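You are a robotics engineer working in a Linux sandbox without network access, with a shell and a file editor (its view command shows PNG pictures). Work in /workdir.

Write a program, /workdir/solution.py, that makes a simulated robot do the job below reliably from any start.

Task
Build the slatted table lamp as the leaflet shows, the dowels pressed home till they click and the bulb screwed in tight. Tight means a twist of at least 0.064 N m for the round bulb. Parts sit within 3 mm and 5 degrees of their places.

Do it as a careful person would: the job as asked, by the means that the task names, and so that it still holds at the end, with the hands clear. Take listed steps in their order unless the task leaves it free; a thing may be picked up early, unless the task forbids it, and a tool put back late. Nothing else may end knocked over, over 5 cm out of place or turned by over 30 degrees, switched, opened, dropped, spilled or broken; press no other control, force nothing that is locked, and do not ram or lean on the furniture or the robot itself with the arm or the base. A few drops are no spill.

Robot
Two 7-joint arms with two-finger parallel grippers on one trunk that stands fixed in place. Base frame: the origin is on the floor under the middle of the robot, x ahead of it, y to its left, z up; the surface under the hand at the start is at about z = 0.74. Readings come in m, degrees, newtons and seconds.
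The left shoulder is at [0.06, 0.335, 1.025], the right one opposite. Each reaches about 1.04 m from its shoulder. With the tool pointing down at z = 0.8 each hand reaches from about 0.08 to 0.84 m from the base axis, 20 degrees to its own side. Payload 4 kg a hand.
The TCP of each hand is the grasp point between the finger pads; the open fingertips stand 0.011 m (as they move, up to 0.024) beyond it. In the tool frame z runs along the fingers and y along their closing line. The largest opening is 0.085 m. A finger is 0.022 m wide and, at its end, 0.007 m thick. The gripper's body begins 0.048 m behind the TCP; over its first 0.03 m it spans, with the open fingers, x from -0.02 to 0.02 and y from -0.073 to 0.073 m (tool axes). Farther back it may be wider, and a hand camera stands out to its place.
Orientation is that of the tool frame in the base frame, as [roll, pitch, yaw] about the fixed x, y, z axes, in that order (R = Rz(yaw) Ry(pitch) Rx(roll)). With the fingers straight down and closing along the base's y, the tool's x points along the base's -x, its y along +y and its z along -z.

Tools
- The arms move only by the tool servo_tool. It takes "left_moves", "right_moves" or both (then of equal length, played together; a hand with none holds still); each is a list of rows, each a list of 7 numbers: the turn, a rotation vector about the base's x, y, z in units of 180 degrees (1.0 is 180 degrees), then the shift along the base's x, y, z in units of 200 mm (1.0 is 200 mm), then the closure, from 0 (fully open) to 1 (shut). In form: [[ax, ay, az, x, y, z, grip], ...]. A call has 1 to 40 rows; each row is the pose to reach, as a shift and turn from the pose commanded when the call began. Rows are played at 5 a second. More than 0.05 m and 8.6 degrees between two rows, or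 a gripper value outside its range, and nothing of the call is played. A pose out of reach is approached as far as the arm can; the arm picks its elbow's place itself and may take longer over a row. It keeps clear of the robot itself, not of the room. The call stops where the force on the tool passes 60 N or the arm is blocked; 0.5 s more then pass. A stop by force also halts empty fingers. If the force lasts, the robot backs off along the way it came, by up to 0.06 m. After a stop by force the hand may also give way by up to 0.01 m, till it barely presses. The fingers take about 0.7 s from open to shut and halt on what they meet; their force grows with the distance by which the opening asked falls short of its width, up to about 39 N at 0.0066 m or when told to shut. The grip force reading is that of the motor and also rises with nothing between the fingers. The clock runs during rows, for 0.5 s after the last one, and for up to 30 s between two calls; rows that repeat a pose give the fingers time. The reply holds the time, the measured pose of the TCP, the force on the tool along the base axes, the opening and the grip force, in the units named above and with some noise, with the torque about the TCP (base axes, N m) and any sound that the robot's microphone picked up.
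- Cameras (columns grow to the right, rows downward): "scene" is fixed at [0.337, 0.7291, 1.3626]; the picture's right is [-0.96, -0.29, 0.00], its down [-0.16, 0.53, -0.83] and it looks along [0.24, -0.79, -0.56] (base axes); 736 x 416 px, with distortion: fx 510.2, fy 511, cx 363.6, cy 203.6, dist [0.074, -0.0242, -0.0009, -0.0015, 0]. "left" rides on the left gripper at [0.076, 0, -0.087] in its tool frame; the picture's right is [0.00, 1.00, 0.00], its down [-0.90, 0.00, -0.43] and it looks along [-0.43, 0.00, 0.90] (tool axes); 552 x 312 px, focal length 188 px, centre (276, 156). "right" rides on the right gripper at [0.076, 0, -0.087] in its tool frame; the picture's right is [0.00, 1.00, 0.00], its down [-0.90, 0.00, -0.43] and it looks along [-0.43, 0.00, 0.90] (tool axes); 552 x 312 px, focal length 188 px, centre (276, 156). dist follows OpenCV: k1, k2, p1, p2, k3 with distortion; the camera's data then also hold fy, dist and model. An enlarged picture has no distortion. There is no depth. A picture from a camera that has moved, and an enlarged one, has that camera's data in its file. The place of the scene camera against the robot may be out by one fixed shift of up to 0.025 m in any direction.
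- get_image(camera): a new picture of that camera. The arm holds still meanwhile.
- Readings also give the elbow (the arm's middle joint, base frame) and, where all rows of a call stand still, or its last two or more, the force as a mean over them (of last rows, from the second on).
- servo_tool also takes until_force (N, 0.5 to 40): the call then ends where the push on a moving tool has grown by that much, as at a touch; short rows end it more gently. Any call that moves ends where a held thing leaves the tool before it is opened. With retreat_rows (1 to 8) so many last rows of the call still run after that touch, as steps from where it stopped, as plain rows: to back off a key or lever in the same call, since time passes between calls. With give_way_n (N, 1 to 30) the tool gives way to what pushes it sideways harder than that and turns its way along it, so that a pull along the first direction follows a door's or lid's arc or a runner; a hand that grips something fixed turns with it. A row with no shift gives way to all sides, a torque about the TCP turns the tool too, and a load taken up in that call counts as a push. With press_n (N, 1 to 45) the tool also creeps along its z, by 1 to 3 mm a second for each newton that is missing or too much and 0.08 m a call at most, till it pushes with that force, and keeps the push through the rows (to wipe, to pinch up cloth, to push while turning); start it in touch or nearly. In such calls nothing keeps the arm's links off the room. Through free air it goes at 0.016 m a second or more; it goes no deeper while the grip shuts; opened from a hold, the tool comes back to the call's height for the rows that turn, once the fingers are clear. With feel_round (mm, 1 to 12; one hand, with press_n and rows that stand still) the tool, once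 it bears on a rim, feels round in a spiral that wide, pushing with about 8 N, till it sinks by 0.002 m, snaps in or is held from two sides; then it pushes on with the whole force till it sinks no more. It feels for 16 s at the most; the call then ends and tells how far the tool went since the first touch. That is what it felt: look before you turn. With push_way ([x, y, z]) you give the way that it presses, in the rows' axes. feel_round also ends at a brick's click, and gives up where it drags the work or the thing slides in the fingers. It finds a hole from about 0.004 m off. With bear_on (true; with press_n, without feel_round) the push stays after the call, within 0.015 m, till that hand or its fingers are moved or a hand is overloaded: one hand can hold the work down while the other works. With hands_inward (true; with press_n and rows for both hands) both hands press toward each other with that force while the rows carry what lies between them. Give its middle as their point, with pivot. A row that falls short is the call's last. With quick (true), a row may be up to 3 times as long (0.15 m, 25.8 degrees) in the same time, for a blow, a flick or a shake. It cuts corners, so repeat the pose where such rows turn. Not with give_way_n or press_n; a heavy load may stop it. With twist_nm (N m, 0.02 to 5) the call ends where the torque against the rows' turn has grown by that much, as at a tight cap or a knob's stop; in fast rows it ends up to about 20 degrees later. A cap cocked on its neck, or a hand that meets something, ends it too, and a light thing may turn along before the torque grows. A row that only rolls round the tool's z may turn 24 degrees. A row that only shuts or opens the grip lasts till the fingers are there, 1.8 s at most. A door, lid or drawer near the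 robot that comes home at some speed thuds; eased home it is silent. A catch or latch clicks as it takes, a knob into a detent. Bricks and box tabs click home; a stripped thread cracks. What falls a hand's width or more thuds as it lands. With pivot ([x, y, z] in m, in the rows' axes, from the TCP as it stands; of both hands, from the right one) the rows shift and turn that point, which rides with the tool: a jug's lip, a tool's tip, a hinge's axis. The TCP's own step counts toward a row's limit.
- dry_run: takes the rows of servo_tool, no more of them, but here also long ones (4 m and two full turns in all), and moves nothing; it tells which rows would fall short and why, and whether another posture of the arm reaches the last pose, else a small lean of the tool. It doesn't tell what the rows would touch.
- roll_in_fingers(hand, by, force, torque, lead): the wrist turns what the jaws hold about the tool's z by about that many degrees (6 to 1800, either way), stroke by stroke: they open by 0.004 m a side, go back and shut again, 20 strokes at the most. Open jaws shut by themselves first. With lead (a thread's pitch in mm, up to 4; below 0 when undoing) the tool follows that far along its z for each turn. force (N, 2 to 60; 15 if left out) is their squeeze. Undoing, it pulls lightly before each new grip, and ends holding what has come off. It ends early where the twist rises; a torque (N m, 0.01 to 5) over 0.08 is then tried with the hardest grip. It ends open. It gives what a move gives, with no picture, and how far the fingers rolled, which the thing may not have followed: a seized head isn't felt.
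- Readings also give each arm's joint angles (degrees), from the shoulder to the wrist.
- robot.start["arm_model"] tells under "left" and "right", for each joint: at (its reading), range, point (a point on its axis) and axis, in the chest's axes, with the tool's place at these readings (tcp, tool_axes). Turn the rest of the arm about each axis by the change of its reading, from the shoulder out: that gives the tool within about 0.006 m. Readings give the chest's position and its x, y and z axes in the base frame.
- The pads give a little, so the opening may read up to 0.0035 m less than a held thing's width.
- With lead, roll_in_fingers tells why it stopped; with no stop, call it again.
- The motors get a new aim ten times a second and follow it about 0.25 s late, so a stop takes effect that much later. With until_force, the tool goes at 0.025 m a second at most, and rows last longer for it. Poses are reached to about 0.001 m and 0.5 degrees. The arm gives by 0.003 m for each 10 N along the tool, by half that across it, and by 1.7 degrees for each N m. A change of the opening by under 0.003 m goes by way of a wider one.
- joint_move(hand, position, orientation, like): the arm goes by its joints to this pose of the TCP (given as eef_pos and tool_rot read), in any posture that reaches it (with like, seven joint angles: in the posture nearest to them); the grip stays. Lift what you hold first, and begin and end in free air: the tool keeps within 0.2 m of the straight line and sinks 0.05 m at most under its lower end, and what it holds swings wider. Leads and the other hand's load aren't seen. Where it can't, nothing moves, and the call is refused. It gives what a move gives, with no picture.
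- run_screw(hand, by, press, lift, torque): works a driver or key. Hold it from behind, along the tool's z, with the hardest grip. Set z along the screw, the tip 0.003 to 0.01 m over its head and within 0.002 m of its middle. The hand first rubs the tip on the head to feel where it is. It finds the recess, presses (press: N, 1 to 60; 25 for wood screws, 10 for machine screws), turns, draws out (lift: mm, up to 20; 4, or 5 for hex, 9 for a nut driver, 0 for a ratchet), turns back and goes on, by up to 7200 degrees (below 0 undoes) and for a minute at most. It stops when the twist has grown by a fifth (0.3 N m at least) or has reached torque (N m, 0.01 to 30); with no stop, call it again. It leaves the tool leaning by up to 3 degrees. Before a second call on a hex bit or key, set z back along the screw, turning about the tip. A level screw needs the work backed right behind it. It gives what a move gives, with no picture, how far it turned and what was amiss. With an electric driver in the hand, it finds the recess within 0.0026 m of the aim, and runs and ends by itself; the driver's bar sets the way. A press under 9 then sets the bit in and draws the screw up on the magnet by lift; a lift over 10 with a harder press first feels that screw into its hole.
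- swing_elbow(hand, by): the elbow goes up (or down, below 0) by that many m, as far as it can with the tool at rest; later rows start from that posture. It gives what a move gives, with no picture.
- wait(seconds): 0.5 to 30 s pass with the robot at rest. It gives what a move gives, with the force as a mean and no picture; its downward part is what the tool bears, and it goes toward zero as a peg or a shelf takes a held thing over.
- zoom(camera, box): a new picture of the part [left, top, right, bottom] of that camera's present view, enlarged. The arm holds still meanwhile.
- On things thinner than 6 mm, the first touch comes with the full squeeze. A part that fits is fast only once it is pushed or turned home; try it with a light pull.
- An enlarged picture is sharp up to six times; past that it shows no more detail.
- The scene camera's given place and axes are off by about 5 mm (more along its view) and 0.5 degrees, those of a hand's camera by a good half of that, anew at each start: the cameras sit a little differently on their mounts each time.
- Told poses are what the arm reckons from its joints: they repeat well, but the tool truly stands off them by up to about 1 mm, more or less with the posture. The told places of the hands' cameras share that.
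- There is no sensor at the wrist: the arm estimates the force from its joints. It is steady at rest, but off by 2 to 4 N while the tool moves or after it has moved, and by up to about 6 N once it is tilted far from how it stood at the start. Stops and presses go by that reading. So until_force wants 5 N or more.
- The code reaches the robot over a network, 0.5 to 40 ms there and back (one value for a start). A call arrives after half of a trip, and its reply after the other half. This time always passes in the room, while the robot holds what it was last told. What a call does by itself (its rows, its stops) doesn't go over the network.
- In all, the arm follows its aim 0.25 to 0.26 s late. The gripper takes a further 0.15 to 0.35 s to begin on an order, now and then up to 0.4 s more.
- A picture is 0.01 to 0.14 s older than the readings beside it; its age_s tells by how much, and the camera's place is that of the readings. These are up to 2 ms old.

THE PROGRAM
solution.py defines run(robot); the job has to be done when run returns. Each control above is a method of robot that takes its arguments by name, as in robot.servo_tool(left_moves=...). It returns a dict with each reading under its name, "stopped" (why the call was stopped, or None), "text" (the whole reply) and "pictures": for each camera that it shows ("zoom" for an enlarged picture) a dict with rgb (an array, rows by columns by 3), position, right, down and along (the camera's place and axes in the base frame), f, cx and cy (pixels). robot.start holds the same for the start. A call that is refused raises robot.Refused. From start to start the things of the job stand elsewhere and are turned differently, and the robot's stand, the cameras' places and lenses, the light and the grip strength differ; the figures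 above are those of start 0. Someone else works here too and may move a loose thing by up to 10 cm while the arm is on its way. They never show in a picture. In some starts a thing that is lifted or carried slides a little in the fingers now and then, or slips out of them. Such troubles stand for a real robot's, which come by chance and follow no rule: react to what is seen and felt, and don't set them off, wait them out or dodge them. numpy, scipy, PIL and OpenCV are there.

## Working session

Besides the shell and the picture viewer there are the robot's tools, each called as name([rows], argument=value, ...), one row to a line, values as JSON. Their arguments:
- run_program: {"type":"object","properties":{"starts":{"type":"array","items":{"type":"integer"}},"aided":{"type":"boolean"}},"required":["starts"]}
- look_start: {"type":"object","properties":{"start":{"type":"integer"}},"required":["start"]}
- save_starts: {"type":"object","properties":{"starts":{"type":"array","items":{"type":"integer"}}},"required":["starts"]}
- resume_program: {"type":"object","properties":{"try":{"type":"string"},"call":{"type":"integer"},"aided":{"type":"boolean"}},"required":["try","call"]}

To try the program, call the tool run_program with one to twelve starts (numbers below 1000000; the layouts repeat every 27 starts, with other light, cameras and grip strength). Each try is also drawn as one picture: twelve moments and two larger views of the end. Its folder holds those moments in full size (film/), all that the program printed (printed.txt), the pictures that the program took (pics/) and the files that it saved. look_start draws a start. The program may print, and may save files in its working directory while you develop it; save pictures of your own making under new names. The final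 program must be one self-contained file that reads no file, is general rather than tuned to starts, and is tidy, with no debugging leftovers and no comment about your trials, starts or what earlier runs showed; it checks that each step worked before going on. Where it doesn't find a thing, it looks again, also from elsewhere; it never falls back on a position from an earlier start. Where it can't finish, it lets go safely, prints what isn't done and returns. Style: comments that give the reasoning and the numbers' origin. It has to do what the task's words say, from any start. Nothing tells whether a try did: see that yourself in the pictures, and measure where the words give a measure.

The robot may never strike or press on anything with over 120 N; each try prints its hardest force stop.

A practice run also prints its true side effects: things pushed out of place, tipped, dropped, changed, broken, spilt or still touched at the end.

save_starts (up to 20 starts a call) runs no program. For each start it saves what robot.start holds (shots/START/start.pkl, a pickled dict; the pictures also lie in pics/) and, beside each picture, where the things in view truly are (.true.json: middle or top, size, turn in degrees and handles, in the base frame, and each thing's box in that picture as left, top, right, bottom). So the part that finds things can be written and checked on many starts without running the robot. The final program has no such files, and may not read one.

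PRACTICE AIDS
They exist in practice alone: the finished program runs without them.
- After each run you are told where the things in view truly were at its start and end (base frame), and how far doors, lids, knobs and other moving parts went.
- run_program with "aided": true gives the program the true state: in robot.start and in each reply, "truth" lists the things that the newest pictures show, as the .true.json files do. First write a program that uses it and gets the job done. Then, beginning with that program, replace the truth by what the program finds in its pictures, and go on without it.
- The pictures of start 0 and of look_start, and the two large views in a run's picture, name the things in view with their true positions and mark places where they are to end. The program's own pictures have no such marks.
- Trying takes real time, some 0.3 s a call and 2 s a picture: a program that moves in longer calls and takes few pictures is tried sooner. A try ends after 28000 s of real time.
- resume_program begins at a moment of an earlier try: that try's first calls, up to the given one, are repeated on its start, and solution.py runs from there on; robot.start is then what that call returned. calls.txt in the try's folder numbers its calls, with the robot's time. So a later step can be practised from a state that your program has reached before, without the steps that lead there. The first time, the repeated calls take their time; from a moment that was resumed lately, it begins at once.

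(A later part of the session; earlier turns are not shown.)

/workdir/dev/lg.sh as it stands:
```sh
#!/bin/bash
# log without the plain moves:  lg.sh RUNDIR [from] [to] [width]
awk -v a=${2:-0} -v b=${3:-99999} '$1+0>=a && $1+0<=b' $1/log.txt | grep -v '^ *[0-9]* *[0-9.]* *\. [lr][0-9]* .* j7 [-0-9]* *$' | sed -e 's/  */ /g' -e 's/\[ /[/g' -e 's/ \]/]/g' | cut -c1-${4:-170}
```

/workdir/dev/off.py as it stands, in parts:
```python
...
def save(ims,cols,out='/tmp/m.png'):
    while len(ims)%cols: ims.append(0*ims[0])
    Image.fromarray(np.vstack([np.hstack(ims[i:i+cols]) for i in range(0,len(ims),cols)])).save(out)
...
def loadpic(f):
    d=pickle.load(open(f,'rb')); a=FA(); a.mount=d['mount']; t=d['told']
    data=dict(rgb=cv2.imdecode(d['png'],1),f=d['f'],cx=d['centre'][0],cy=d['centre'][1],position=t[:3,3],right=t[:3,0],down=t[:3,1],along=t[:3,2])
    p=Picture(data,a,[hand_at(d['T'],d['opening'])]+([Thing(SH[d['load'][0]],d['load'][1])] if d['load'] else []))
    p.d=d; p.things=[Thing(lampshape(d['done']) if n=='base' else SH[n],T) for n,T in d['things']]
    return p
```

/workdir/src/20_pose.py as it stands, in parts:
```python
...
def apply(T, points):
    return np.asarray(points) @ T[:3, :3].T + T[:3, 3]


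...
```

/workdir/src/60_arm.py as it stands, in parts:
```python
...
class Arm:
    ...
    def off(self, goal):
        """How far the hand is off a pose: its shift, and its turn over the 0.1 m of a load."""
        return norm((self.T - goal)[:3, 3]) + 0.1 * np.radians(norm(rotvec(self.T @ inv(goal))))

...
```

```bash
cd /workdir; chmod +x dev/lg.sh; awk '$1>=296 && $1<=335' runs/012_start3/log.txt | sed -e 's/  */ /g' | cut -c1-190
```

```text
 296 648.6 . l3 [611.8 206.7 769. ] [180. -0. -86.] F [0.5 1.6 0.8] w24.0 j1 3 j2 53 j7 60 
 297 650.1 . l5 [611.7 206.3 798.3] [180. -0. -86.] F [-0.2 2.2 -2.9] w24.0 j1 2 j2 51 j7 61 
 297 650.1 > insert long slat [ 0. 45. 26.]y180 0.0600
 298 652.3 . l8 [611.1 206.2 928.7] [180. -0. -86.] F [-0.7 2.6 -3.3] w24.0 j1 2 j2 42 j7 63 
 299 655.4 . l13 [551.5 -48.4 928. ] [-180. 0. -120.] F [ 1. 1.3 -1.6] w24.0 j1 27 j2 51 j7 71 
 300 655.4 FIT measure_load long slat share 0.91 n 53 moved [-0.4 0.5 -0. ] [ 0. -0. -0.] err [-0.6 -0.2 0.1] yaw 0.7 tilt 0.3/0
 300 655.4 FIT measure_load long slat share 0.94 n 53 moved [-0.2 0.8 -0.1] [ 0.7 -0.4 -0. ] err [-0.4 0.1 0. ] yaw 0.7 tilt 1.2/0
 300 655.4 FIT measure_load long slat share 0.98 n 53 moved [-0.1 1. -0.4] [ 0.9 -0.5 -0. ] err [-0.3 0.2 -0.2] yaw 0.7 tilt 1.4/0
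 300 655.4 FIT measure_lamp base share 0.94 n 192 moved [-1.1 0.1 0. ] [0. 0. 0.] err [-1.1 -1. 0. ] yaw 0.6 tilt 0.0/0
 301 657.1 . l5u6 [550.9 -49. 916.6] [ 180. -0. -121.] F [1.1 1.3 0.3] w24.0 j1 27 j2 52 j7 72 
 302 657.1 FIT measure_load long slat share 0.89 n 53 moved [ 0.2 0.4 -0. ] [-0. -0. 0.] err [0.2 0.2 0.1] yaw 0.2 tilt 0.3/0
 302 657.1 FIT measure_load long slat share 0.91 n 53 moved [0.3 0.6 0.3] [ 0.7 -0.4 0. ] err [0.4 0.4 0.4] yaw 0.2 tilt 0.5/0
 302 657.1 FIT measure_load long slat share 0.91 n 53 moved [0.3 0.6 0.2] [ 0.8 -0.5 0. ] err [0.4 0.4 0.3] yaw 0.2 tilt 0.6/0
 302 657.1 FIT measure_lamp base share 0.93 n 193 moved [0.1 0.4 0. ] [0. 0. 0.] err [-1. -0.7 0. ] yaw 0.6 tilt 0.0/0
 303 658.7 . l4 [551.2 -48.7 913.3] [-180. 0. -120.] F [ 0. 0.2 -2.6] w24.0 j1 27 j2 51 j7 71 
 304 661.2 . l10u12 [550.6 -48.8 899.2] [-180. 0. -120.] F [ 1.9 0.4 -1.4] w24.0 j1 27 j2 52 j7 71 
 305 666.8 . l25u12 [550.9 -49.3 831.7] [-180. 0. -120.] F [ 1.2 -0.9 2.1] w24.0 j1 26 j2 56 j7 69 
 305 666.8 > release
 306 668.3 . l3 [551.1 -49.1 831.7] [-180. 0. -120.] F [0.2 0.5 2.1] w31.2 j1 26 j2 56 j7 69 
 307 669.8 . l5 [550.4 -49.3 880.6] [ 180. 0. -120.] F [0.7 2.7 0.3] w31.2 j1 27 j2 53 j7 70 
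 307 669.8 > lose long slat[578. -2. 815.]
 307 669.8 > inspect long slat
 308 671.4 . l5 [550.4 -48.9 924.5] [ 180. 0. -120.] F [-0.7 1.7 -1.4] w31.2 j1 27 j2 51 j7 71 
 309 673.1 . l6 [577.8 -1.8 939.9] [ 180. 0. -120.] F [-1.2 -0.4 -1. ] w31.2 j1 22 j2 50 j7 76 
 310 673.1 FIT inspect base share 0.95 n 177 moved [ 0.6 -0.6 0. ] [ 0. 0. -0.2] err [-0.4 -1.2 0. ] yaw 0.4 tilt 0.0/0
 310 673.1 FIT inspect long slat share 0.40 n 77 moved [-0.5 1.1 -0. ] [-0.2 -0. -0.1] err [ -1.1 1. -29. ] yaw 0.3 tilt 0.2/4
 310 673.1 FIT inspect long slat share 0.76 n 82 moved [0.6 0.3 8.9] [-0.3 0.2 -0. ] err [-0.1 0.2 -4.1] yaw 0.4 tilt 0.4/4
 310 673.1 FIT inspect long slat share 0.75 n 77 moved [ 0.1 -0.6 -19.8] [-0.3 0.2 -0. ] err [-0.6 -0.7 -2.8] yaw 0.4 tilt 0.3/4
 310 673.1 FIT inspect long slat share 0.30 n 77 moved [ -1.2 0.7 -19.2] [-0.1 -0.2 0.1] err [-1.9 0.6 27.8] yaw 0.6 tilt 0.2/4
 310 673.1 FIT inspect long slat share 0.58 n 85 moved [ -0.2 -1.1 -10.7] [0. 0.1 0.1] err [-0.9 -1.2 66.3] yaw 0.5 tilt 0.1/4
 310 673.1 < inspect 0.0249 cpu 0.1
 310 673.1 > push_home long slat 0.0249
 310 673.1 > inspect long slat
 311 673.1 FIT inspect base share 0.93 n 178 moved [ 0.1 -0. 0. ] [0. 0. 0.1] err [-0.3 -1.2 0. ] yaw 0.5 tilt 0.0/0
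 311 673.1 FIT inspect long slat share 0.44 n 77 moved [-0.9 0.4 0. ] [-0.1 -0.1 -0.3] err [ -1.4 0.4 -29. ] yaw 0.2 tilt 0.1/4
 311 673.1 FIT inspect long slat share 0.73 n 82 moved [ 0.1 -0.4 9.5] [-0.2 0.2 -0.1] err [-0.4 -0.4 -3.5] yaw 0.4 tilt 0.3/4
 311 673.1 FIT inspect long slat share 0.78 n 76 moved [ 0. -0.5 -20.1] [-0.3 0.3 -0.1] err [-0.5 -0.5 -3.1] yaw 0.4 tilt 0.4/4
 311 673.1 FIT inspect long slat share 0.34 n 77 moved [ -0.8 0.9 -24.8] [-0. -0.2 0.1] err [-1.3 0.8 22.2] yaw 0.6 tilt 0.2/4
 311 673.1 FIT inspect long slat share 0.54 n 85 moved [ -0.3 -1. -10.6] [0. 0.1 0. ] err [-0.9 -1.1 66.4] yaw 0.6 tilt 0.1/4
 311 673.1 < inspect 0.0255 cpu 0.1
 311 673.1 > push_home long slat 0.0255
 311 673.1 > inspect long slat
 312 673.1 FIT inspect base share 0.94 n 178 moved [-0.3 0. 0. ] [ 0. 0. -0.2] err [-0.6 -1.2 0. ] yaw 0.3 tilt 0.0/0
 312 673.1 FIT inspect long slat share 0.42 n 77 moved [-0.2 1.2 -0. ] [-0.2 0. -0.1] err [ -1.1 1.1 -29. ] yaw 0.3 tilt 0.2/4
 312 673.1 FIT inspect long slat share 0.72 n 82 moved [ 0.3 -0.4 9.5] [-0.2 0.2 0.1] err [-0.5 -0.6 -3.5] yaw 0.4 tilt 0.3/4
 312 673.1 FIT inspect long slat share 0.77 n 77 moved [ 0.2 -0.7 -19.7] [-0.2 0.2 0.1] err [-0.7 -0.8 -2.7] yaw 0.4 tilt 0.3/4
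 312 673.1 FIT inspect long slat share 0.36 n 76 moved [ -1.1 0.7 -19.4] [-0.1 -0.2 0.2] err [-2. 0.5 27.6] yaw 0.6 tilt 0.2/4
 312 673.1 FIT inspect long slat share 0.56 n 85 moved [ -0.1 -1. -10.4] [-0. 0.1 0.2] err [-1. -1.2 66.6] yaw 0.6 tilt 0.1/4
 312 673.1 < inspect 0.0255 cpu 0.1
 312 673.1 > push_home long slat 0.0255
 312 673.1 > inspect long slat
 313 673.1 FIT inspect base share 0.94 n 178 moved [ 0.1 -0.1 0. ] [0. 0. 0.1] err [-0.5 -1.3 0. ] yaw 0.4 tilt 0.0/0
 313 673.1 FIT inspect long slat share 0.43 n 77 moved [-0.3 1.2 0. ] [-0.2 0. -0.1] err [ -1.1 1. -29. ] yaw 0.3 tilt 0.2/4
 313 673.1 FIT inspect long slat share 0.74 n 82 moved [ 0.4 -0.2 9.4] [-0.3 0.3 0. ] err [-0.4 -0.4 -3.6] yaw 0.4 tilt 0.4/4
 313 673.1 FIT inspect long slat share 0.77 n 77 moved [ 0.1 -0.7 -19.8] [-0.2 0.2 0. ] err [-0.7 -0.9 -2.8] yaw 0.4 tilt 0.3/4
 313 673.1 FIT inspect long slat share 0.30 n 77 moved [ -1.2 0.7 -18.8] [-0.1 -0.2 0.1] err [-2. 0.5 28.2] yaw 0.5 tilt 0.2/4
 313 673.1 FIT inspect long slat share 0.56 n 85 moved [ -0.2 -1. -10.6] [0. 0.1 0.2] err [-1. -1.2 66.4] yaw 0.6 tilt 0.1/4
 313 673.1 < inspect 0.0254 cpu 0.1
 313 673.1 > push_home long slat 0.0254
 313 673.1 > inspect long slat
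 314 673.1 FIT inspect base share 0.94 n 178 moved [-0.1 0. 0. ] [ 0. 0. -0.] err [-0.6 -1.3 0. ] yaw 0.4 tilt 0.0/0
 314 673.1 FIT inspect long slat share 0.42 n 77 moved [-0.3 1.1 0. ] [-0.2 -0. -0.1] err [ -1.2 1. -29. ] yaw 0.3 tilt 0.2/4
 314 673.1 FIT inspect long slat share 0.74 n 82 moved [ 0.4 -0.2 9.2] [-0.3 0.3 0. ] err [-0.5 -0.4 -3.8] yaw 0.4 tilt 0.4/4
 314 673.1 FIT inspect long slat share 0.78 n 77 moved [ 0.3 -0.3 -20.2] [-0.4 0.3 0. ] err [-0.5 -0.5 -3.2] yaw 0.4 tilt 0.5/4
 314 673.1 FIT inspect long slat share 0.34 n 77 moved [ -1.2 0.7 -19.5] [-0.1 -0.2 0.2] err [-2. 0.5 27.5] yaw 0.6 tilt 0.2/4
 314 673.1 FIT inspect long slat share 0.56 n 85 moved [ -0.2 -1.1 -10.5] [-0. 0.1 0.2] err [-1. -1.2 66.5] yaw 0.5 tilt 0.1/4
 314 673.1 < inspect 0.0252 cpu 0.1
 314 673.1 > push_home long slat 0.0252
 314 673.1 > inspect long slat
 315 673.1 FIT inspect base share 0.93 n 178 moved [0.1 0.1 0. ] [0. 0. 0.] err [-0.5 -1.2 0. ] yaw 0.4 tilt 0.0/0
 315 673.1 FIT inspect long slat share 0.42 n 77 moved [-0.3 1.1 0. ] [-0.2 -0. -0.1] err [ -1. 1.1 -29. ] yaw 0.3 tilt 0.2/4
 315 673.1 FIT inspect long slat share 0.73 n 82 moved [ 0.4 -0.3 9.3] [-0.3 0.3 -0. ] err [-0.4 -0.3 -3.7] yaw 0.4 tilt 0.4/4
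 315 673.1 FIT inspect long slat share 0.78 n 77 moved [ 0.1 -0.7 -19.9] [-0.3 0.2 -0. ] err [-0.6 -0.8 -2.9] yaw 0.4 tilt 0.3/4
 315 673.1 FIT inspect long slat share 0.31 n 77 moved [ -1.1 0.7 -19.2] [-0.1 -0.2 0.1] err [-1.9 0.6 27.8] yaw 0.6 tilt 0.2/4
 315 673.1 FIT inspect long slat share 0.56 n 85 moved [ -0.2 -1.1 -10.7] [0.1 0.1 0.1] err [-0.9 -1.1 66.3] yaw 0.6 tilt 0.1/4
 315 673.1 < inspect 0.0253 cpu 0.1
 315 673.1 > push_home long slat 0.0253
 315 673.1 > inspect long slat
 316 673.1 FIT inspect base share 0.94 n 178 moved [ 0.1 -0. 0. ] [0. 0. 0.] err [-0.4 -1.2 0. ] yaw 0.5 tilt 0.0/0
 316 673.1 FIT inspect long slat share 0.43 n 77 moved [-0.4 1.2 0. ] [-0.2 -0. -0.2] err [ -1. 1.1 -29. ] yaw 0.3 tilt 0.2/4
 316 673.1 FIT inspect long slat share 0.77 n 82 moved [0.5 0.3 8.9] [-0.3 0.2 -0.1] err [-0.1 0.2 -4.1] yaw 0.4 tilt 0.4/4
 316 673.1 FIT inspect long slat share 0.77 n 77 moved [ 0. -0.6 -19.9] [-0.3 0.2 -0.1] err [-0.6 -0.7 -2.9] yaw 0.4 tilt 0.3/4
 316 673.1 FIT inspect long slat share 0.32 n 77 moved [ -1.2 0.7 -21.2] [-0.1 -0.2 0.1] err [-1.8 0.6 25.8] yaw 0.6 tilt 0.2/4
 316 673.1 FIT inspect long slat share 0.56 n 85 moved [ -0.3 -1. -10.5] [-0. 0.1 0.1] err [-0.9 -1.1 66.5] yaw 0.6 tilt 0.1/4
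 316 673.1 < inspect 0.0249 cpu 0.1
 316 673.1 > push_home long slat 0.0249
 316 673.1 > inspect long slat
 317 673.1 FIT inspect base share 0.93 n 178 moved [0.1 0. 0. ] [0. 0. 0.1] err [-0.3 -1.1 0. ] yaw 0.5 tilt 0.0/0
 317 673.1 FIT inspect long slat share 0.42 n 77 moved [-0.5 1.1 0. ] [-0.2 -0. -0.3] err [ -1. 1.2 -29. ] yaw 0.3 tilt 0.2/4
 317 673.1 FIT inspect long slat share 0.73 n 82 moved [ 0.1 -0.4 9.4] [-0.2 0.2 -0.1] err [-0.4 -0.4 -3.6] yaw 0.4 tilt 0.3/4
 317 673.1 FIT inspect long slat share 0.76 n 76 moved [ 0.1 -0.5 -20. ] [-0.3 0.3 -0.1] err [-0.4 -0.4 -3. ] yaw 0.4 tilt 0.4/4
 317 673.1 FIT inspect long slat share 0.34 n 77 moved [ -1. 0.5 -24.7] [ 0. -0.2 0.1] err [-1.5 0.6 22.3] yaw 0.7 tilt 0.2/4
 317 673.1 FIT inspect long slat share 0.54 n 85 moved [ -0.4 -1.1 -10.5] [-0.1 0.1 0. ] err [-0.9 -1.1 66.5] yaw 0.6 tilt 0.1/4
 317 673.1 < inspect 0.0254 cpu 0.1
 317 673.1 > push_home long slat 0.0254
 317 673.1 > inspect long slat
 318 673.1 FIT inspect base share 0.95 n 177 moved [-0. -0. 0.] [ 0. 0. -0.1] err [-0.3 -1.1 0. ] yaw 0.5 tilt 0.0/0
 318 673.1 FIT inspect long slat share 0.42 n 77 moved [-0.6 0.9 0. ] [-0.1 -0.1 -0.2] err [ -1.1 0.9 -29. ] yaw 0.2 tilt 0.1/4
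 318 673.1 FIT inspect long slat share 0.79 n 82 moved [0.7 0.4 8.8] [-0.4 0.3 -0.1] err [ 0.1 0.4 -4.2] yaw 0.4 tilt 0.5/4
 318 673.1 FIT inspect long slat share 0.79 n 77 moved [ 0.6 0.2 -19.6] [-0.3 0.3 -0.1] err [-0. 0.3 -2.6] yaw 0.4 tilt 0.4/4
 318 673.1 FIT inspect long slat share 0.36 n 77 moved [ -0.6 1.6 -20.2] [-0.2 -0.1 0.1] err [-1.2 1.6 26.8] yaw 0.6 tilt 0.3/4
 318 673.1 FIT inspect long slat share 0.55 n 85 moved [ -0.3 -1.1 -10.6] [-0.1 0.1 0.1] err [-0.9 -1.1 66.4] yaw 0.6 tilt 0.1/4
 318 673.1 < inspect 0.0248 cpu 0.1
 318 673.1 > push_home long slat 0.0248
 318 673.1 > recover
 319 677.9 . l4 [577.8 -1.6 959.7] [ 180. 0. -120.] F [ 0.3 1.2 -1.6] w31.2 j1 22 j2 49 j7 77 
 320 684.0 . l28 [ 399.6 520.3 1030.1] [-180. -0. 0.] F [ 0.6 -0.6 -0.6] w31.2 j1 -26 j2 12 j7 31 
```

```bash
cd /workdir; grep -n "STEP 14\|!!" runs/012_start13/log.txt; dev/lg.sh runs/012_start13 | grep -A45 "STEP 14"
```

```text
690: 414  843.2  ===== STEP 14 frame
756: 452  914.7   !! Trouble the lamp has been moved
796: 501 1021.5   !! Unfinished no base was found
 414 843.2 ===== STEP 14 frame
 414 843.2 > bring frame
 414 843.2 > seek_strays
 414 843.2 > pick right frame at [737.4 -208.6 749.] grip [-68. -0. 27.9] lean 0/0 yaw -6/76 spare 14
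 418 849.6 FIT measure frame share 0.99 n 318 moved [-1.1 -2. 0.] [0. 0. -0.3] err [-0.7 -0.6 0.] yaw -0.1 tilt 0.0/0
 419 855.0 . r24u6 [728.8 -278.5 817.7] [180. 0. -6.] F [0.6 0.8 0.8] w41.6 j1 7 j2 62 j7 -7 
 420 855.0 FIT measure frame share 0.98 n 289 moved [-0. 0.5 0.] [0. 0. -0.] err [-0.8 -0. 0.] yaw -0.1 tilt 0.0/0
 421 858.0 . r12u6 [728.6 -277.7 768.4] [-180. 0. -6.] F [1.8 0.6 0.5] w41.6 j1 7 j2 65 j7 -7 
 423 861.0 > insert frame [0. -0. 114.]y180 0.0600
 427 869.3 FIT measure_load frame share 0.94 n 247 moved [-0.4 0.8 -0.8] [-0.1 -0.4 0.] err [-0. -0. -0.] yaw 0.2 tilt 0.4/0
 427 869.3 FIT measure_load frame share 0.94 n 247 moved [-0.6 0.6 -1.3] [-0.1 -0. 0.] err [-0.2 -0.1 -0.6] yaw 0.2 tilt 0.2/0
 427 869.3 FIT measure_load frame share 0.94 n 247 moved [-0.6 0.7 -1.3] [-0.1 -0. 0.] err [-0.2 -0.1 -0.6] yaw 0.2 tilt 0.2/0
 427 869.3 FIT measure_lamp base share 0.77 n 326 moved [-0.1 -0.3 0.] [0. 0. 0.1] err [-0.3 0.1 -0.] yaw -0.4 tilt 0.0/0
 428 871.0 . r5u6 [514.5 -67.8 916.] [-180. 0. 77.] F [0.2 0.9 -0.9] w28.1 j1 23 j2 36 j7 41 
 429 871.0 FIT measure_load frame share 0.93 n 247 moved [-0.1 0.3 -0.1] [-0. -0. -0.] err [-0.3 -0.2 0.7] yaw -0.2 tilt 0.0/0
 429 871.0 FIT measure_load frame share 0.93 n 247 moved [-0.1 0.2 -0.3] [-0.1 0.1 -0.] err [-0.3 -0.3 0.5] yaw -0.2 tilt 0.1/0
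 429 871.0 FIT measure_load frame share 0.93 n 247 moved [-0.1 0.2 -0.3] [-0.1 0.1 -0.] err [-0.3 -0.3 0.5] yaw -0.2 tilt 0.2/0
 429 871.0 FIT measure_lamp base share 0.77 n 331 moved [-0. 0.1 0.] [0. 0. -0.1] err [-0.3 0.1 -0.] yaw -0.6 tilt 0.0/0
 431 874.8 . r10u12 [514.2 -68.3 899.1] [-179. -0. 76.] F [0.7 0.6 -2.2] w28.1 j1 23 j2 38 j7 41 
 432 876.9 . r8u12 [514.2 -68.1 882.8] [-180. -0. 76.] F [0.4 2.7 2.2] w28.1 j1 23 j2 39 j7 40 
 432 876.9 > release
 434 879.9 > lose frame[448. -51. 864.]
 434 879.9 > inspect frame
 436 884.8 FIT inspect base share 0.77 n 131 moved [0.8 4.6 0.] [0. 0. 0.] err [0.5 4.8 -0.] yaw -0.6 tilt 0.0/0
 436 884.8 FIT inspect frame share 0.61 n 202 moved [-0. -0.9 0.] [0.1 -0.1 -0.] err [0.5 3.9 0.] yaw 0.4 tilt 0.1/0
 436 884.8 FIT inspect frame share 0.62 n 216 moved [-0. -0.9 -16.] [0. -0.2 -0.1] err [0.5 3.8 -0.] yaw 0.3 tilt 0.2/0
 436 884.8 < inspect 0.0000 cpu 0.1
 436 884.8 > push_home frame 0.0000
 439 890.2 . r7u6 [514.5 -62.3 901.9] [180. -0. -14.] F [0.4 0.2 -0.7] w0.0 j1 36 j2 37 j7 -39 
 440 892.1 . r7u12 [515.1 -62.5 895.6] [-180. 0. -14.] F [-2.5 -0.5 6.5] w0.0 j1 36 j2 37 j7 -39 
 440 892.1 off [0.5 -0.3 2.7] [0. 0.1 -0.]
 441 893.4 off [-0.1 0.4 -3.2] [0. 0.1 0.1]
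 445 899.9 . r7u6 [382.8 -30. 901.6] [-180. 0. -14.] F [0.3 0.7 0.1] w0.0 j1 49 j2 27 j7 -51 
 446 901.8 . r7u12 [382.7 -30.2 895.7] [-180. 0. -14.] F [0.7 0.3 5.1] w0.0 j1 49 j2 27 j7 -51 
 446 901.8 off [0.3 0.1 2.8] [0. -0. -0.]
 447 903.1 off [-1.1 0.2 -2.6] [0. 0.1 0.1]
 447 903.1 > inspect frame
 450 906.1 FIT inspect base share 0.66 n 137 moved [1.1 3.5 0.] [0. 0. 0.] err [1.6 8.2 -0.] yaw -0.6 tilt 0.0/0
 450 906.1 FIT inspect frame share 0.42 n 220 moved [0. -0.8 0.] [-0.2 -0.6 0.] err [1.6 7.4 0.] yaw -0.5 tilt 0.6/0
 450 906.1 FIT inspect frame share 0.46 n 237 moved [-0.2 -0.3 4.2] [0.1 -0.4 0.1] err [1.4 7.9 20.2] yaw -0.5 tilt 0.4/0
 452 914.7 FIT inspect base share 0.75 n 140 moved [5.1 -3.4 0.] [0. 0. -0.] err [6.6 4.9 -0.] yaw -0.6 tilt 0.0/0
 452 914.7 FIT inspect frame share 0.12 n 217 moved [-0.4 -0.2 -0.] [-0.2 0.2 -0.] err [6.2 4.7 -0.] yaw -0.6 tilt 0.3/0
 452 914.7 FIT inspect frame share 0.23 n 232 moved [-0.3 0.5 -0.7] [-0.2 -0.1 0.1] err [6.3 5.3 15.3] yaw -0.5 tilt 0.2/0
 452 914.7 FIT measure_lamp base share 0.39 n 491 moved [-9.2 7.2 0.] [0. 0. -0.] err [-2.5 12.1 -0.] yaw -0.6 tilt 0.0/0
 452 914.7 > lose base[445. -39. 810.]
 452 914.7 !! Trouble the lamp has been moved
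```

```bash
cd /workdir; grep -n "STEP\|!!" runs/012_start55/log.txt | cut -c1-110 | tail -n 22; dev/lg.sh runs/012_start55 | grep -A52 "STEP 9 "
```

```text
92:  81  201.1  ===== STEP 0 dowel
141: 108  252.0  ===== STEP 1 dowel
186: 133  295.9  ===== STEP 2 dowel
232: 157  338.8  ===== STEP 3 dowel
275: 180  379.7  ===== STEP 4 bulb
349: 225  531.6  ===== STEP 5 tube shade
392: 249  580.1  ===== STEP 6 long slat
423: 262  612.9    !! Trouble the long slat slipped out of the fingers
498: 301  702.0  ===== STEP 7 long slat
568: 337  782.3  ===== STEP 8 short slat
619: 367  840.8  ===== STEP 9 short slat
706: 416  914.8    !! Trouble the short slat does not enter
809: 476 1002.5    !! Trouble the short slat does not enter
914: 536 1090.0    !! Trouble the short slat does not enter
1022: 598 1179.3    !! Trouble the short slat does not enter
1124: 656 1264.3    !! Trouble the short slat does not enter
1233: 719 1355.5    !! Trouble the short slat does not enter
1337: 778 1442.0    !! Trouble the short slat does not enter
1440: 836 1527.2    !! Trouble the short slat does not enter
1551: 901 1621.3    !! Trouble the short slat does not enter
1657: 962 1710.6    !! Trouble the short slat does not enter
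 367 840.8 ===== STEP 9 short slat
 367 840.8 > bring short slat
 367 840.8 > seek_strays
 367 840.8 > pick left short slat at [584.1 156.5 751.] grip [0. 0. 28.2] lean 0/0 yaw -93/-90 spare 14
 370 851.0 DISC 1 wanted 1 pics 0.4s:
 372 852.9 FIT measure short slat share 0.82 n 94 moved [-0.1 0.5 0.] [0. 0. -0.1] err [150. 176.1 -48.] yaw -3.0 tilt 0.0/0
 372 852.9 FIT measure short slat share 0.58 n 93 moved [-1.1 0.6 0.] [0. 0. -0.1] err [149. 176.1 -47.] yaw -3.0 tilt 90.0/0
 373 858.4 . l24u6 [583.9 157.3 818.3] [180. 0. -93.] F [1.3 0.8 -2.9] w38.2 j1 6 j2 48 j7 60 
 374 858.4 FIT measure short slat share 0.83 n 99 moved [0.2 0.4 0.] [0. 0. 0.] err [150.2 176.5 -48.] yaw -3.0 tilt 0.0/0
 374 858.4 FIT measure short slat share 0.72 n 82 moved [-0.6 0.3 0.] [0. 0. 0.] err [149.4 176.3 -47.] yaw -2.9 tilt 90.0/0
 375 861.6 . l13u6 [584.3 157.4 768.2] [180. 0. -93.] F [0.8 -0.3 -3.3] w38.2 j1 7 j2 52 j7 59 
 377 864.8 > insert short slat [65. 0. 48.]y90 0.0600
 380 869.5 FIT measure_load short slat share 0.80 n 75 moved [0.6 -0.1 -0.] [-0. 0. 0.] err [131.6 0.5 111.2] yaw 0.3 tilt 0.1/0
 380 869.5 FIT measure_load short slat share 0.80 n 75 moved [0.6 -0.1 -0.5] [-0.4 0. 0.] err [131.6 0.5 110.7] yaw 0.3 tilt 0.4/0
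 380 869.5 FIT measure_load short slat share 0.71 n 75 moved [0.7 1.2 5.1] [7.8 0.1 -0.] err [131.7 1.8 116.4] yaw 0.3 tilt 7.8/0
 380 869.5 FIT measure_lamp base share 0.87 n 252 moved [-0.6 -1.1 0.] [0. 0. -0.5] err [-0.5 -0.9 -0.] yaw -0.2 tilt 0.0/0
 381 871.2 . l5u6 [564.2 -19.7 916.9] [-180. 0. -90.] F [3.4 -0.2 -3.5] w24.1 j1 26 j2 49 j7 46 
 382 871.2 FIT measure_load short slat share 0.75 n 75 moved [-0.3 0.3 -0.] [-0.1 0. 0.] err [130.5 -0.5 100.7] yaw -0.1 tilt 0.1/0
 382 871.2 FIT measure_load short slat share 0.79 n 75 moved [-0.3 0.2 -1.3] [0.1 0. 0.] err [130.5 -0.6 99.4] yaw -0.1 tilt 0.2/0
 382 871.2 FIT measure_load short slat share 0.75 n 75 moved [-0.3 0.2 -0.7] [-0.4 0. 0.] err [130.5 -0.5 100.1] yaw -0.2 tilt 0.4/0
 382 871.2 FIT measure_lamp base share 0.88 n 248 moved [-0.1 0.2 0.] [0. 0. -0.1] err [-0.6 -0.7 -0.] yaw -0.3 tilt 0.0/0
 384 875.4 . l9u12 [564.9 -20.7 908.1] [-179. -0. -90.] F [0.5 0.8 0.4] w24.1 j1 26 j2 50 j7 45 STOP row 9 
 386 877.9 . l3u6 [563.2 -20.1 916.8] [-180. 0. -90.] F [3.6 0.2 -1.8] w24.1 j1 26 j2 49 j7 46 
 387 877.9 FIT measure_load short slat share 0.72 n 75 moved [0.4 -0.2 -0.] [-0. 0. -0.1] err [129.9 -1.1 100.5] yaw -0.1 tilt 0.2/0
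 387 877.9 FIT measure_load short slat share 0.80 n 75 moved [0.4 -0.4 -1.9] [1.1 0. -0.] err [130. -1.3 98.7] yaw -0.1 tilt 1.2/0
 387 877.9 FIT measure_load short slat share 0.69 n 75 moved [0.2 1. 2.2] [9.4 -0. 0.1] err [129.8 0.2 102.8] yaw 0.1 tilt 9.4/0
 387 877.9 FIT measure_lamp base share 0.87 n 245 moved [0.1 -0.3 0.] [0. 0. -0.] err [-0.5 -1. -0.] yaw -0.3 tilt 0.0/0
 389 881.9 . l10u12 [565.3 -21.5 908.2] [-180. -0. -90.] F [2.9 1.1 9.8] w24.1 j1 26 j2 50 j7 46 
 389 881.9 off [1.5 -1.2 8.9] [-0.2 -0.4 0.2]
 390 883.1 off [-1.5 1.3 -8.8] [0. 0.5 -0.]
 392 885.5 . l3u6 [564.4 -21.3 915.9] [-180. 0. -91.] F [3.9 1.5 -2.9] w24.1 j1 26 j2 50 j7 46 
 393 885.5 FIT measure_load short slat share 0.75 n 75 moved [-0.3 0.1 -0.] [-0. 0. -0.1] err [130.8 -2.1 99.6] yaw -0.7 tilt 0.3/0
 393 885.5 FIT measure_load short slat share 0.79 n 75 moved [-0.3 0.1 -0.7] [-0.2 0. -0.] err [130.8 -2.1 98.9] yaw -0.7 tilt 0.1/0
 393 885.5 FIT measure_load short slat share 0.79 n 75 moved [-0.3 0.1 -1.2] [0. 0. -0.] err [130.8 -2.1 98.5] yaw -0.7 tilt 0.3/0
 393 885.5 FIT measure_lamp base share 0.86 n 247 moved [-0.1 0.1 0.] [0. 0. -0.] err [-0.6 -0.9 -0.] yaw -0.3 tilt 0.0/0
 396 890.3 . l9u12 [566.8 -21.5 907.9] [-179. 0. -90.] F [0.9 0.5 7.6] w24.1 j1 26 j2 50 j7 46 
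 396 890.3 off [1.2 -1.1 8.6] [-0.1 -0.6 0.1]
 397 891.4 off [-1.2 1.1 -8.5] [0.1 0.4 -0.1]
 399 893.9 . l3u6 [564.7 -21.8 915.9] [-180. 0. -91.] F [4.3 0.7 -1.5] w24.1 j1 26 j2 50 j7 46 
 400 893.9 FIT measure_load short slat share 0.76 n 75 moved [0. 0.2 -0.] [0. 0. -0.1] err [131.1 -2.5 99.6] yaw -0.7 tilt 0.1/0
 400 893.9 FIT measure_load short slat share 0.79 n 75 moved [0.1 0.2 -1.5] [1.1 0. -0.] err [131.2 -2.5 98.1] yaw -0.7 tilt 1.1/0
 400 893.9 FIT measure_load short slat share 0.76 n 75 moved [0. -0.8 -1.3] [0.2 0. -0.1] err [131.2 -3.5 98.4] yaw -0.7 tilt 0.2/0
 400 893.9 FIT measure_lamp base share 0.88 n 247 moved [-0.1 -0.1 0.] [0. 0. 0.1] err [-0.7 -0.9 -0.] yaw -0.2 tilt 0.0/0
 402 897.9 . l10u12 [563.2 -21.4 907.9] [-180. 0. -90.] F [2.2 2.2 8.3] w24.1 j1 26 j2 50 j7 46 
 402 897.9 off [0.7 -0.9 8.6] [-0.1 -0.2 -0.]
 403 899.0 off [-0.9 0.9 -8.4] [0. 0.5 -0.1]
 405 901.5 . l3u6 [564.1 -20.7 916.2] [180. 0. -90.] F [2.6 -0.5 -1.] w24.1 j1 26 j2 50 j7 46 
 406 901.5 FIT measure_load short slat share 0.73 n 75 moved [0.1 -0.3 -0.] [-0. -0. 0.] err [130.5 -1.7 99.9] yaw -0.0 tilt 0.2/0
 406 901.5 FIT measure_load short slat share 0.73 n 75 moved [0.1 -0.4 -0.2] [-0.7 0. 0.] err [130.5 -1.8 99.7] yaw -0.0 tilt 0.8/0
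 406 901.5 FIT measure_load short slat share 0.77 n 75 moved [0.1 -0.4 -0.6] [-0.5 0. 0.] err [130.6 -1.8 99.3] yaw -0.0 tilt 0.6/0
 406 901.5 FIT measure_lamp base share 0.87 n 248 moved [-0.2 -0.1 0.] [0. 0. -0.1] err [-0.8 -1. -0.] yaw -0.3 tilt 0.0/0
 408 905.1 . l9u12 [564.4 -19.6 908.] [-179. 0. -90.] F [2.7 1.4 7.7] w24.1 j1 26 j2 50 j7 46 
 408 905.1 off [0.7 -0.7 8.7] [-0.2 -0.5 -0.1]
```

```bash
cd /workdir; grep -A34 "STEP 14 " runs/012_start60/log.txt | sed -e 's/  */ /g' | cut -c1-190
```

```text
 432 890.6 ===== STEP 14 frame
 432 890.6 > bring frame
 432 890.6 > seek_strays
 432 890.6 > pick right frame at [ 872.7 -418. 749. ] grip [69.7 2.1 32.1] lean 13/10 yaw 36/0 spare 14
 433 895.9 . r22 [ 806.2 -363.1 928.2] [172. -10. 37.] F [-0.8 -1.6 -0.5] w30.9 j1 -6 j2 61 j7 34 
 435 897.4 . r3 [ 806.2 -363. 928.2] [172. -10. 37.] F [-0.5 -1. -0.1] w42.2 j1 -6 j2 61 j7 34 
 436 897.4 FIT measure frame share 0.98 n 332 moved [-0.1 -0.5 0. ] [0. 0. 0.1] err [-0.4 0.5 0. ] yaw -0.8 tilt 0.0/0
 437 902.8 . r24u6 [ 817.5 -364. 820.9] [172. -10. 37.] F [ 0.8 -0.4 -0.3] w42.2 j1 -8 j2 67 j7 33 
 438 902.8 FIT measure frame share 0.98 n 284 moved [-0.1 -0.1 0. ] [0. 0. 0.] err [-0.5 0.4 0. ] yaw -0.8 tilt 0.0/0
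 439 906.0 . r13u6 [ 829.2 -364.7 772.5] [172. -10. 37.] F [ 0.2 -2. 0.5] w42.2 j1 -7 j2 72 j7 34 
 440 907.7 . r3 [ 829.1 -364.7 772.7] [172. -10. 37.] F [-0.2 -1.6 1.7] w29.2 j1 -7 j2 72 j7 34 
 441 909.2 . r5 [ 828.7 -364. 802.4] [172. -10. 37.] F [-0.2 -0.4 0.1] w29.2 j1 -7 j2 70 j7 34 
 441 909.2 > insert frame [ 0. 0. 114.]y0 0.0600
 442 911.4 . r8 [ 828.9 -364.3 936. ] [170. -12. 38.] F [ 0.3 -0.7 -1.9] w29.2 j1 -6 j2 64 j7 36 
 443 913.9 . r10 [ 659.7 -363.7 936.1] [170. -12. 38.] F [ 0.6 -1.3 -0.8] w28.9 j1 -16 j2 36 j7 28 
 444 918.4 . r20 [479.4 48.6 931.9] [-180. -10. 0.] F [-0.3 -0.8 -1.1] w28.9 j1 41 j2 35 j7 -54 
 445 918.4 FIT measure_load frame share 0.55 n 247 moved [ 0.9 -0.2 -0.1] [ 0. -0. 0.1] err [-1.3 -1.6 9.6] yaw -0.7 tilt 0.1/8
 445 918.4 FIT measure_load frame share 0.52 n 247 moved [ 0.9 -0.5 0.5] [ 0. -2.4 0.2] err [-1.3 -1.9 10.2] yaw -0.6 tilt 2.4/8
 445 918.4 FIT measure_load frame share 0.55 n 247 moved [ 1.5 1. -13.8] [ 0.1 -5.4 0. ] err [-0.7 -0.3 -4.1] yaw -0.7 tilt 5.4/8
 445 918.4 !! Trouble the frame is not seen in the hand as it was gripped
 445 918.4 > recover
 445 918.4 > put_down [ 872.5 -418.6 740. ]y127
 446 923.0 . r20 [ 659.9 -366.6 940.1] [175. -16. 38.] F [-0.4 0.4 0. ] w28.9 j1 -22 j2 37 j7 35 
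 447 925.5 . r10 [ 830. -365.3 939. ] [174. -16. 38.] F [-0.1 -0.6 -1.1] w28.9 j1 -9 j2 64 j7 38 
 449 925.5 FIT measure_load frame share 0.58 n 247 moved [ 0.3 -0. -0.1] [ 0. -0. 0.1] err [-0.9 -1.1 9.7] yaw -1.8 tilt 8.0/6
 449 925.5 FIT measure_load frame share 0.59 n 247 moved [ 0.4 -0. -0.3] [ 0.1 -0.3 0.1] err [-0.8 -1.1 9.4] yaw -1.8 tilt 8.3/6
 449 925.5 FIT measure_load frame share 0.58 n 247 moved [ 0.4 -0.1 -0.3] [-0.3 0.3 0.1] err [-0.9 -1.2 9.5] yaw -1.8 tilt 7.8/6
 450 932.2 . r30u6 [ 828.8 -365.8 802.2] [-180. -10. 37.] F [-0.3 -1.5 -1.3] w28.9 j1 -6 j2 82 j7 42 
 451 935.7 . r15u6 [ 831.2 -366. 773.3] [180. -10. 37.] F [ 0.5 -0.9 2.4] w27.9 j1 -7 j2 82 j7 42 
 451 935.7 off [ 1.5 -0.2 2.7] [-0.2 -0.3 0. ]
 452 936.8 . r3 [ 831.2 -366.3 773.3] [180. -10. 37.] F [ 0.1 -1.3 -1.4] w27.9 j1 -6 j2 83 j7 42 
 452 936.8 off [-1.5 -0.1 -2.7] [ 0.1 0.2 -0.1]
 452 936.8 > release
 453 938.3 . r3 [ 831.3 -366.3 773.1] [180. -10. 37.] F [-0.7 -1.9 -1.3] w36.4 j1 -6 j2 83 j7 42 
 454 939.8 . r5 [ 825. -371.4 822.2] [180. -10. 37.] F [-0.1 -1.5 0.7] w36.4 j1 -7 j2 78 j7 42 
```

```bash
cd /workdir; cat > /tmp/v.py <<'E'
exec(open('/workdir/dev/off.py').read())
ims=[]
for n in (382,400):
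    p=loadpic(f'/workdir/runs/012_start55/p{n:04d}.pkl')
    ims.append(cv2.resize(np.uint8(p.rgb),None,fx=2,fy=2,interpolation=cv2.INTER_CUBIC))
    lamp=[t for t in p.things if t.name=='base'][0]
    for t in p.d['truth']:
        if n==382: print(t['name'],apply(inv(lamp.T),t['centre'])*1000,t['yaw'],t['tilt'])
save(ims,1)
E
python3 /tmp/v.py; dev/lg.sh runs/012_start55 262 366 | grep -v "FIT" | cut -c1-150 | head -70
```

```text
lamp base [ 0.5139  0.8759 28.    ] 0.0 0
tube shade [ 1.5139  0.8791 78.    ] -116.0 0
long slat [-39.5865 339.7475  11.    ] 0.0 0
long slat [ 64.4519  20.0836 159.    ] -90.0 0
short slat [-136.8263 -202.5711   11.    ] 93.0 0
short slat [  16.6048 -335.0736   11.    ] -30.0 0
long slat [ 0.3646 46.8756 37.    ] 0.0 0
long slat [  1.6633 -45.1206  37.    ] -180.0 0
short slat [  39.1858 -514.0013   11.    ] 28.0 0
short slat [-65.4857   0.6616  59.    ] 90.0 0
lamp frame [ 234.9153 -430.3653    9.    ] -97.0 0
beech dowel [66.3675 46.0899 75.    ] 150.0 1
beech dowel [ 66.6629 -44.9096  75.    ] 136.0 0
beech dowel [-65.6351  46.6614  75.    ] 135.0 1
beech dowel [-64.3364 -45.3349  75.    ] 135.0 1
round bulb [ 0.5139  0.8759 71.    ] -35.0 0
 262 612.9 !! Trouble the long slat slipped out of the fingers
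 262 612.9 > recover
 263 614.7 > lose long slat[332. 117. 781.]
 265 617.9 > inspect long slat
 269 629.9 > bring long slat
 269 629.9 > seek_strays
 272 642.8 DISC 2 wanted 1 pics 0.5s: long slat[335 118 751]
 274 646.6 DISC 1 wanted 2 pics 0.6s:
 276 652.6 DISC 1 wanted 3 pics 0.8s:
 276 652.6 > pick right long slat at [335.2 118.2 751.] grip [54. -0. 28.2] lean 0/0 yaw 56/0 spare 14
 279 663.7 DISC 1 wanted 1 pics 0.4s:
 282 670.9 . r24u6 [364.5 162.7 818.] [180. 0. 56.] F [-1.6 -0.7 -0.6] w38.2 j1 48 j2 51 j7 -15 
 284 674.0 . r12u6 [364.9 162.2 768.5] [180. -0. 57.] F [0. -1.4 -0.3] w38.2 j1 48 j2 55 j7 -16 
 288 679.3 > insert long slat [0. -45. 26.]y-0 0.0600
 292 686.7 . r5u6 [553.8 -63.7 915.9] [180. -0. 0.] F [0.1 -1.4 -1.] w24.1 j1 23 j2 41 j7 -33 
 295 690.3 . r9u12 [553.7 -63.7 899.1] [-180. 0. 0.] F [0.5 -0.8 -1.2] w24.1 j1 23 j2 42 j7 -32 
 296 695.9 . r25u12 [553.6 -63.9 831.1] [-180. 0. 0.] F [-0.2 -2. -0.6] w24.1 j1 24 j2 46 j7 -33 
 296 695.9 > release
 298 698.9 > lose long slat[500. -64. 814.]
 298 698.9 > inspect long slat
 301 702.0 < inspect -0.0000 cpu 0.1
 301 702.0 ===== STEP 7 long slat
 301 702.0 > inspect long slat
 305 712.8 > bring long slat
 305 712.8 > seek_strays
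 308 726.9 DISC 1 wanted 1 pics 0.5s:
 310 730.8 DISC 1 wanted 2 pics 0.6s:
 312 736.7 DISC 1 wanted 3 pics 0.7s:
 312 736.7 > pick left long slat at [671. 179.8 751.] grip [-54. 0. 28.2] lean 0/0 yaw -90/0 spare 14
 314 740.7 DISC 1 wanted 1 pics 0.4s:
 317 748.0 . l23u6 [670. 125. 818.5] [180. 0. -90.] F [3.8 0.2 -1.] w38.5 j1 8 j2 60 j7 59 
 319 751.2 . l13u6 [671.1 125.6 767.7] [-180. -0. -90.] F [2.8 0.5 -2.1] w38.5 j1 8 j2 64 j7 58 
 322 755.5 > insert long slat [-0. 45. 26.]y180 0.0600
 327 765.6 . l5u6 [554.3 25.7 916.2] [-180. -0. -0.] F [3.9 0.9 -2.1] w24.1 j1 27 j2 43 j7 -36 
 331 770.4 . l9u12 [554.4 25.3 899.5] [-180. -0. -0.] F [1.1 1.2 -2.3] w24.1 j1 27 j2 44 j7 -36 
 332 776.0 . l25u12 [554.6 25. 831.6] [-180. -0. -0.] F [2.7 0.5 0.1] w24.1 j1 27 j2 48 j7 -37 
 332 776.0 > release
 334 779.0 > lose long slat[500. 25. 814.]
 334 779.0 > inspect long slat
 337 782.3 < inspect -0.0000 cpu 0.1
 337 782.3 ===== STEP 8 short slat
 337 782.3 > bring short slat
 337 782.3 > seek_strays
 339 784.3 DISC 1 wanted 1 pics 0.6s:
 341 788.2 DISC 1 wanted 2 pics 0.6s:
 343 794.2 DISC 1 wanted 3 pics 0.7s:
 343 794.2 > pick right short slat at [498.6 -203.5 751.] grip [-0. 0. 28.2] lean 0/0 yaw -6/90 spare 14
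 346 803.6 DISC 1 wanted 1 pics 0.5s:
 349 811.0 . r24u6 [497.8 -204.1 817.9] [-180. -0. -6.] F [-0.2 -0.5 -1.] w38.2 j1 5 j2 38 j7 -36 
 351 814.0 . r12u6 [497.4 -204.5 768.5] [-180. -0. -6.] F [0.4 -0.4 -1.5] w38.2 j1 6 j2 43 j7 -37 
 353 817.0 > insert short slat [-65. 0. 48.]y-90 0.0600
 357 826.0 . r5u6 [434.8 -19.2 916.7] [180. 0. 90.] F [0.1 -0.9 -1.] w24.1 j1 13 j2 38 j7 26 
 361 830.8 . r9u12 [434.3 -18.6 899.2] [180. 0. 90.] F [0. 0.5 -1.4] w24.1 j1 14 j2 40 j7 25 
 362 835.1 . r19u12 [434.1 -18.8 850.3] [180. 0. 90.] F [-0.3 0.9 -1.] w24.1 j1 15 j2 43 j7 23 
 362 835.1 > release
 364 838.1 > lose short slat[435. -19. 833.]
 364 838.1 > inspect short slat
```

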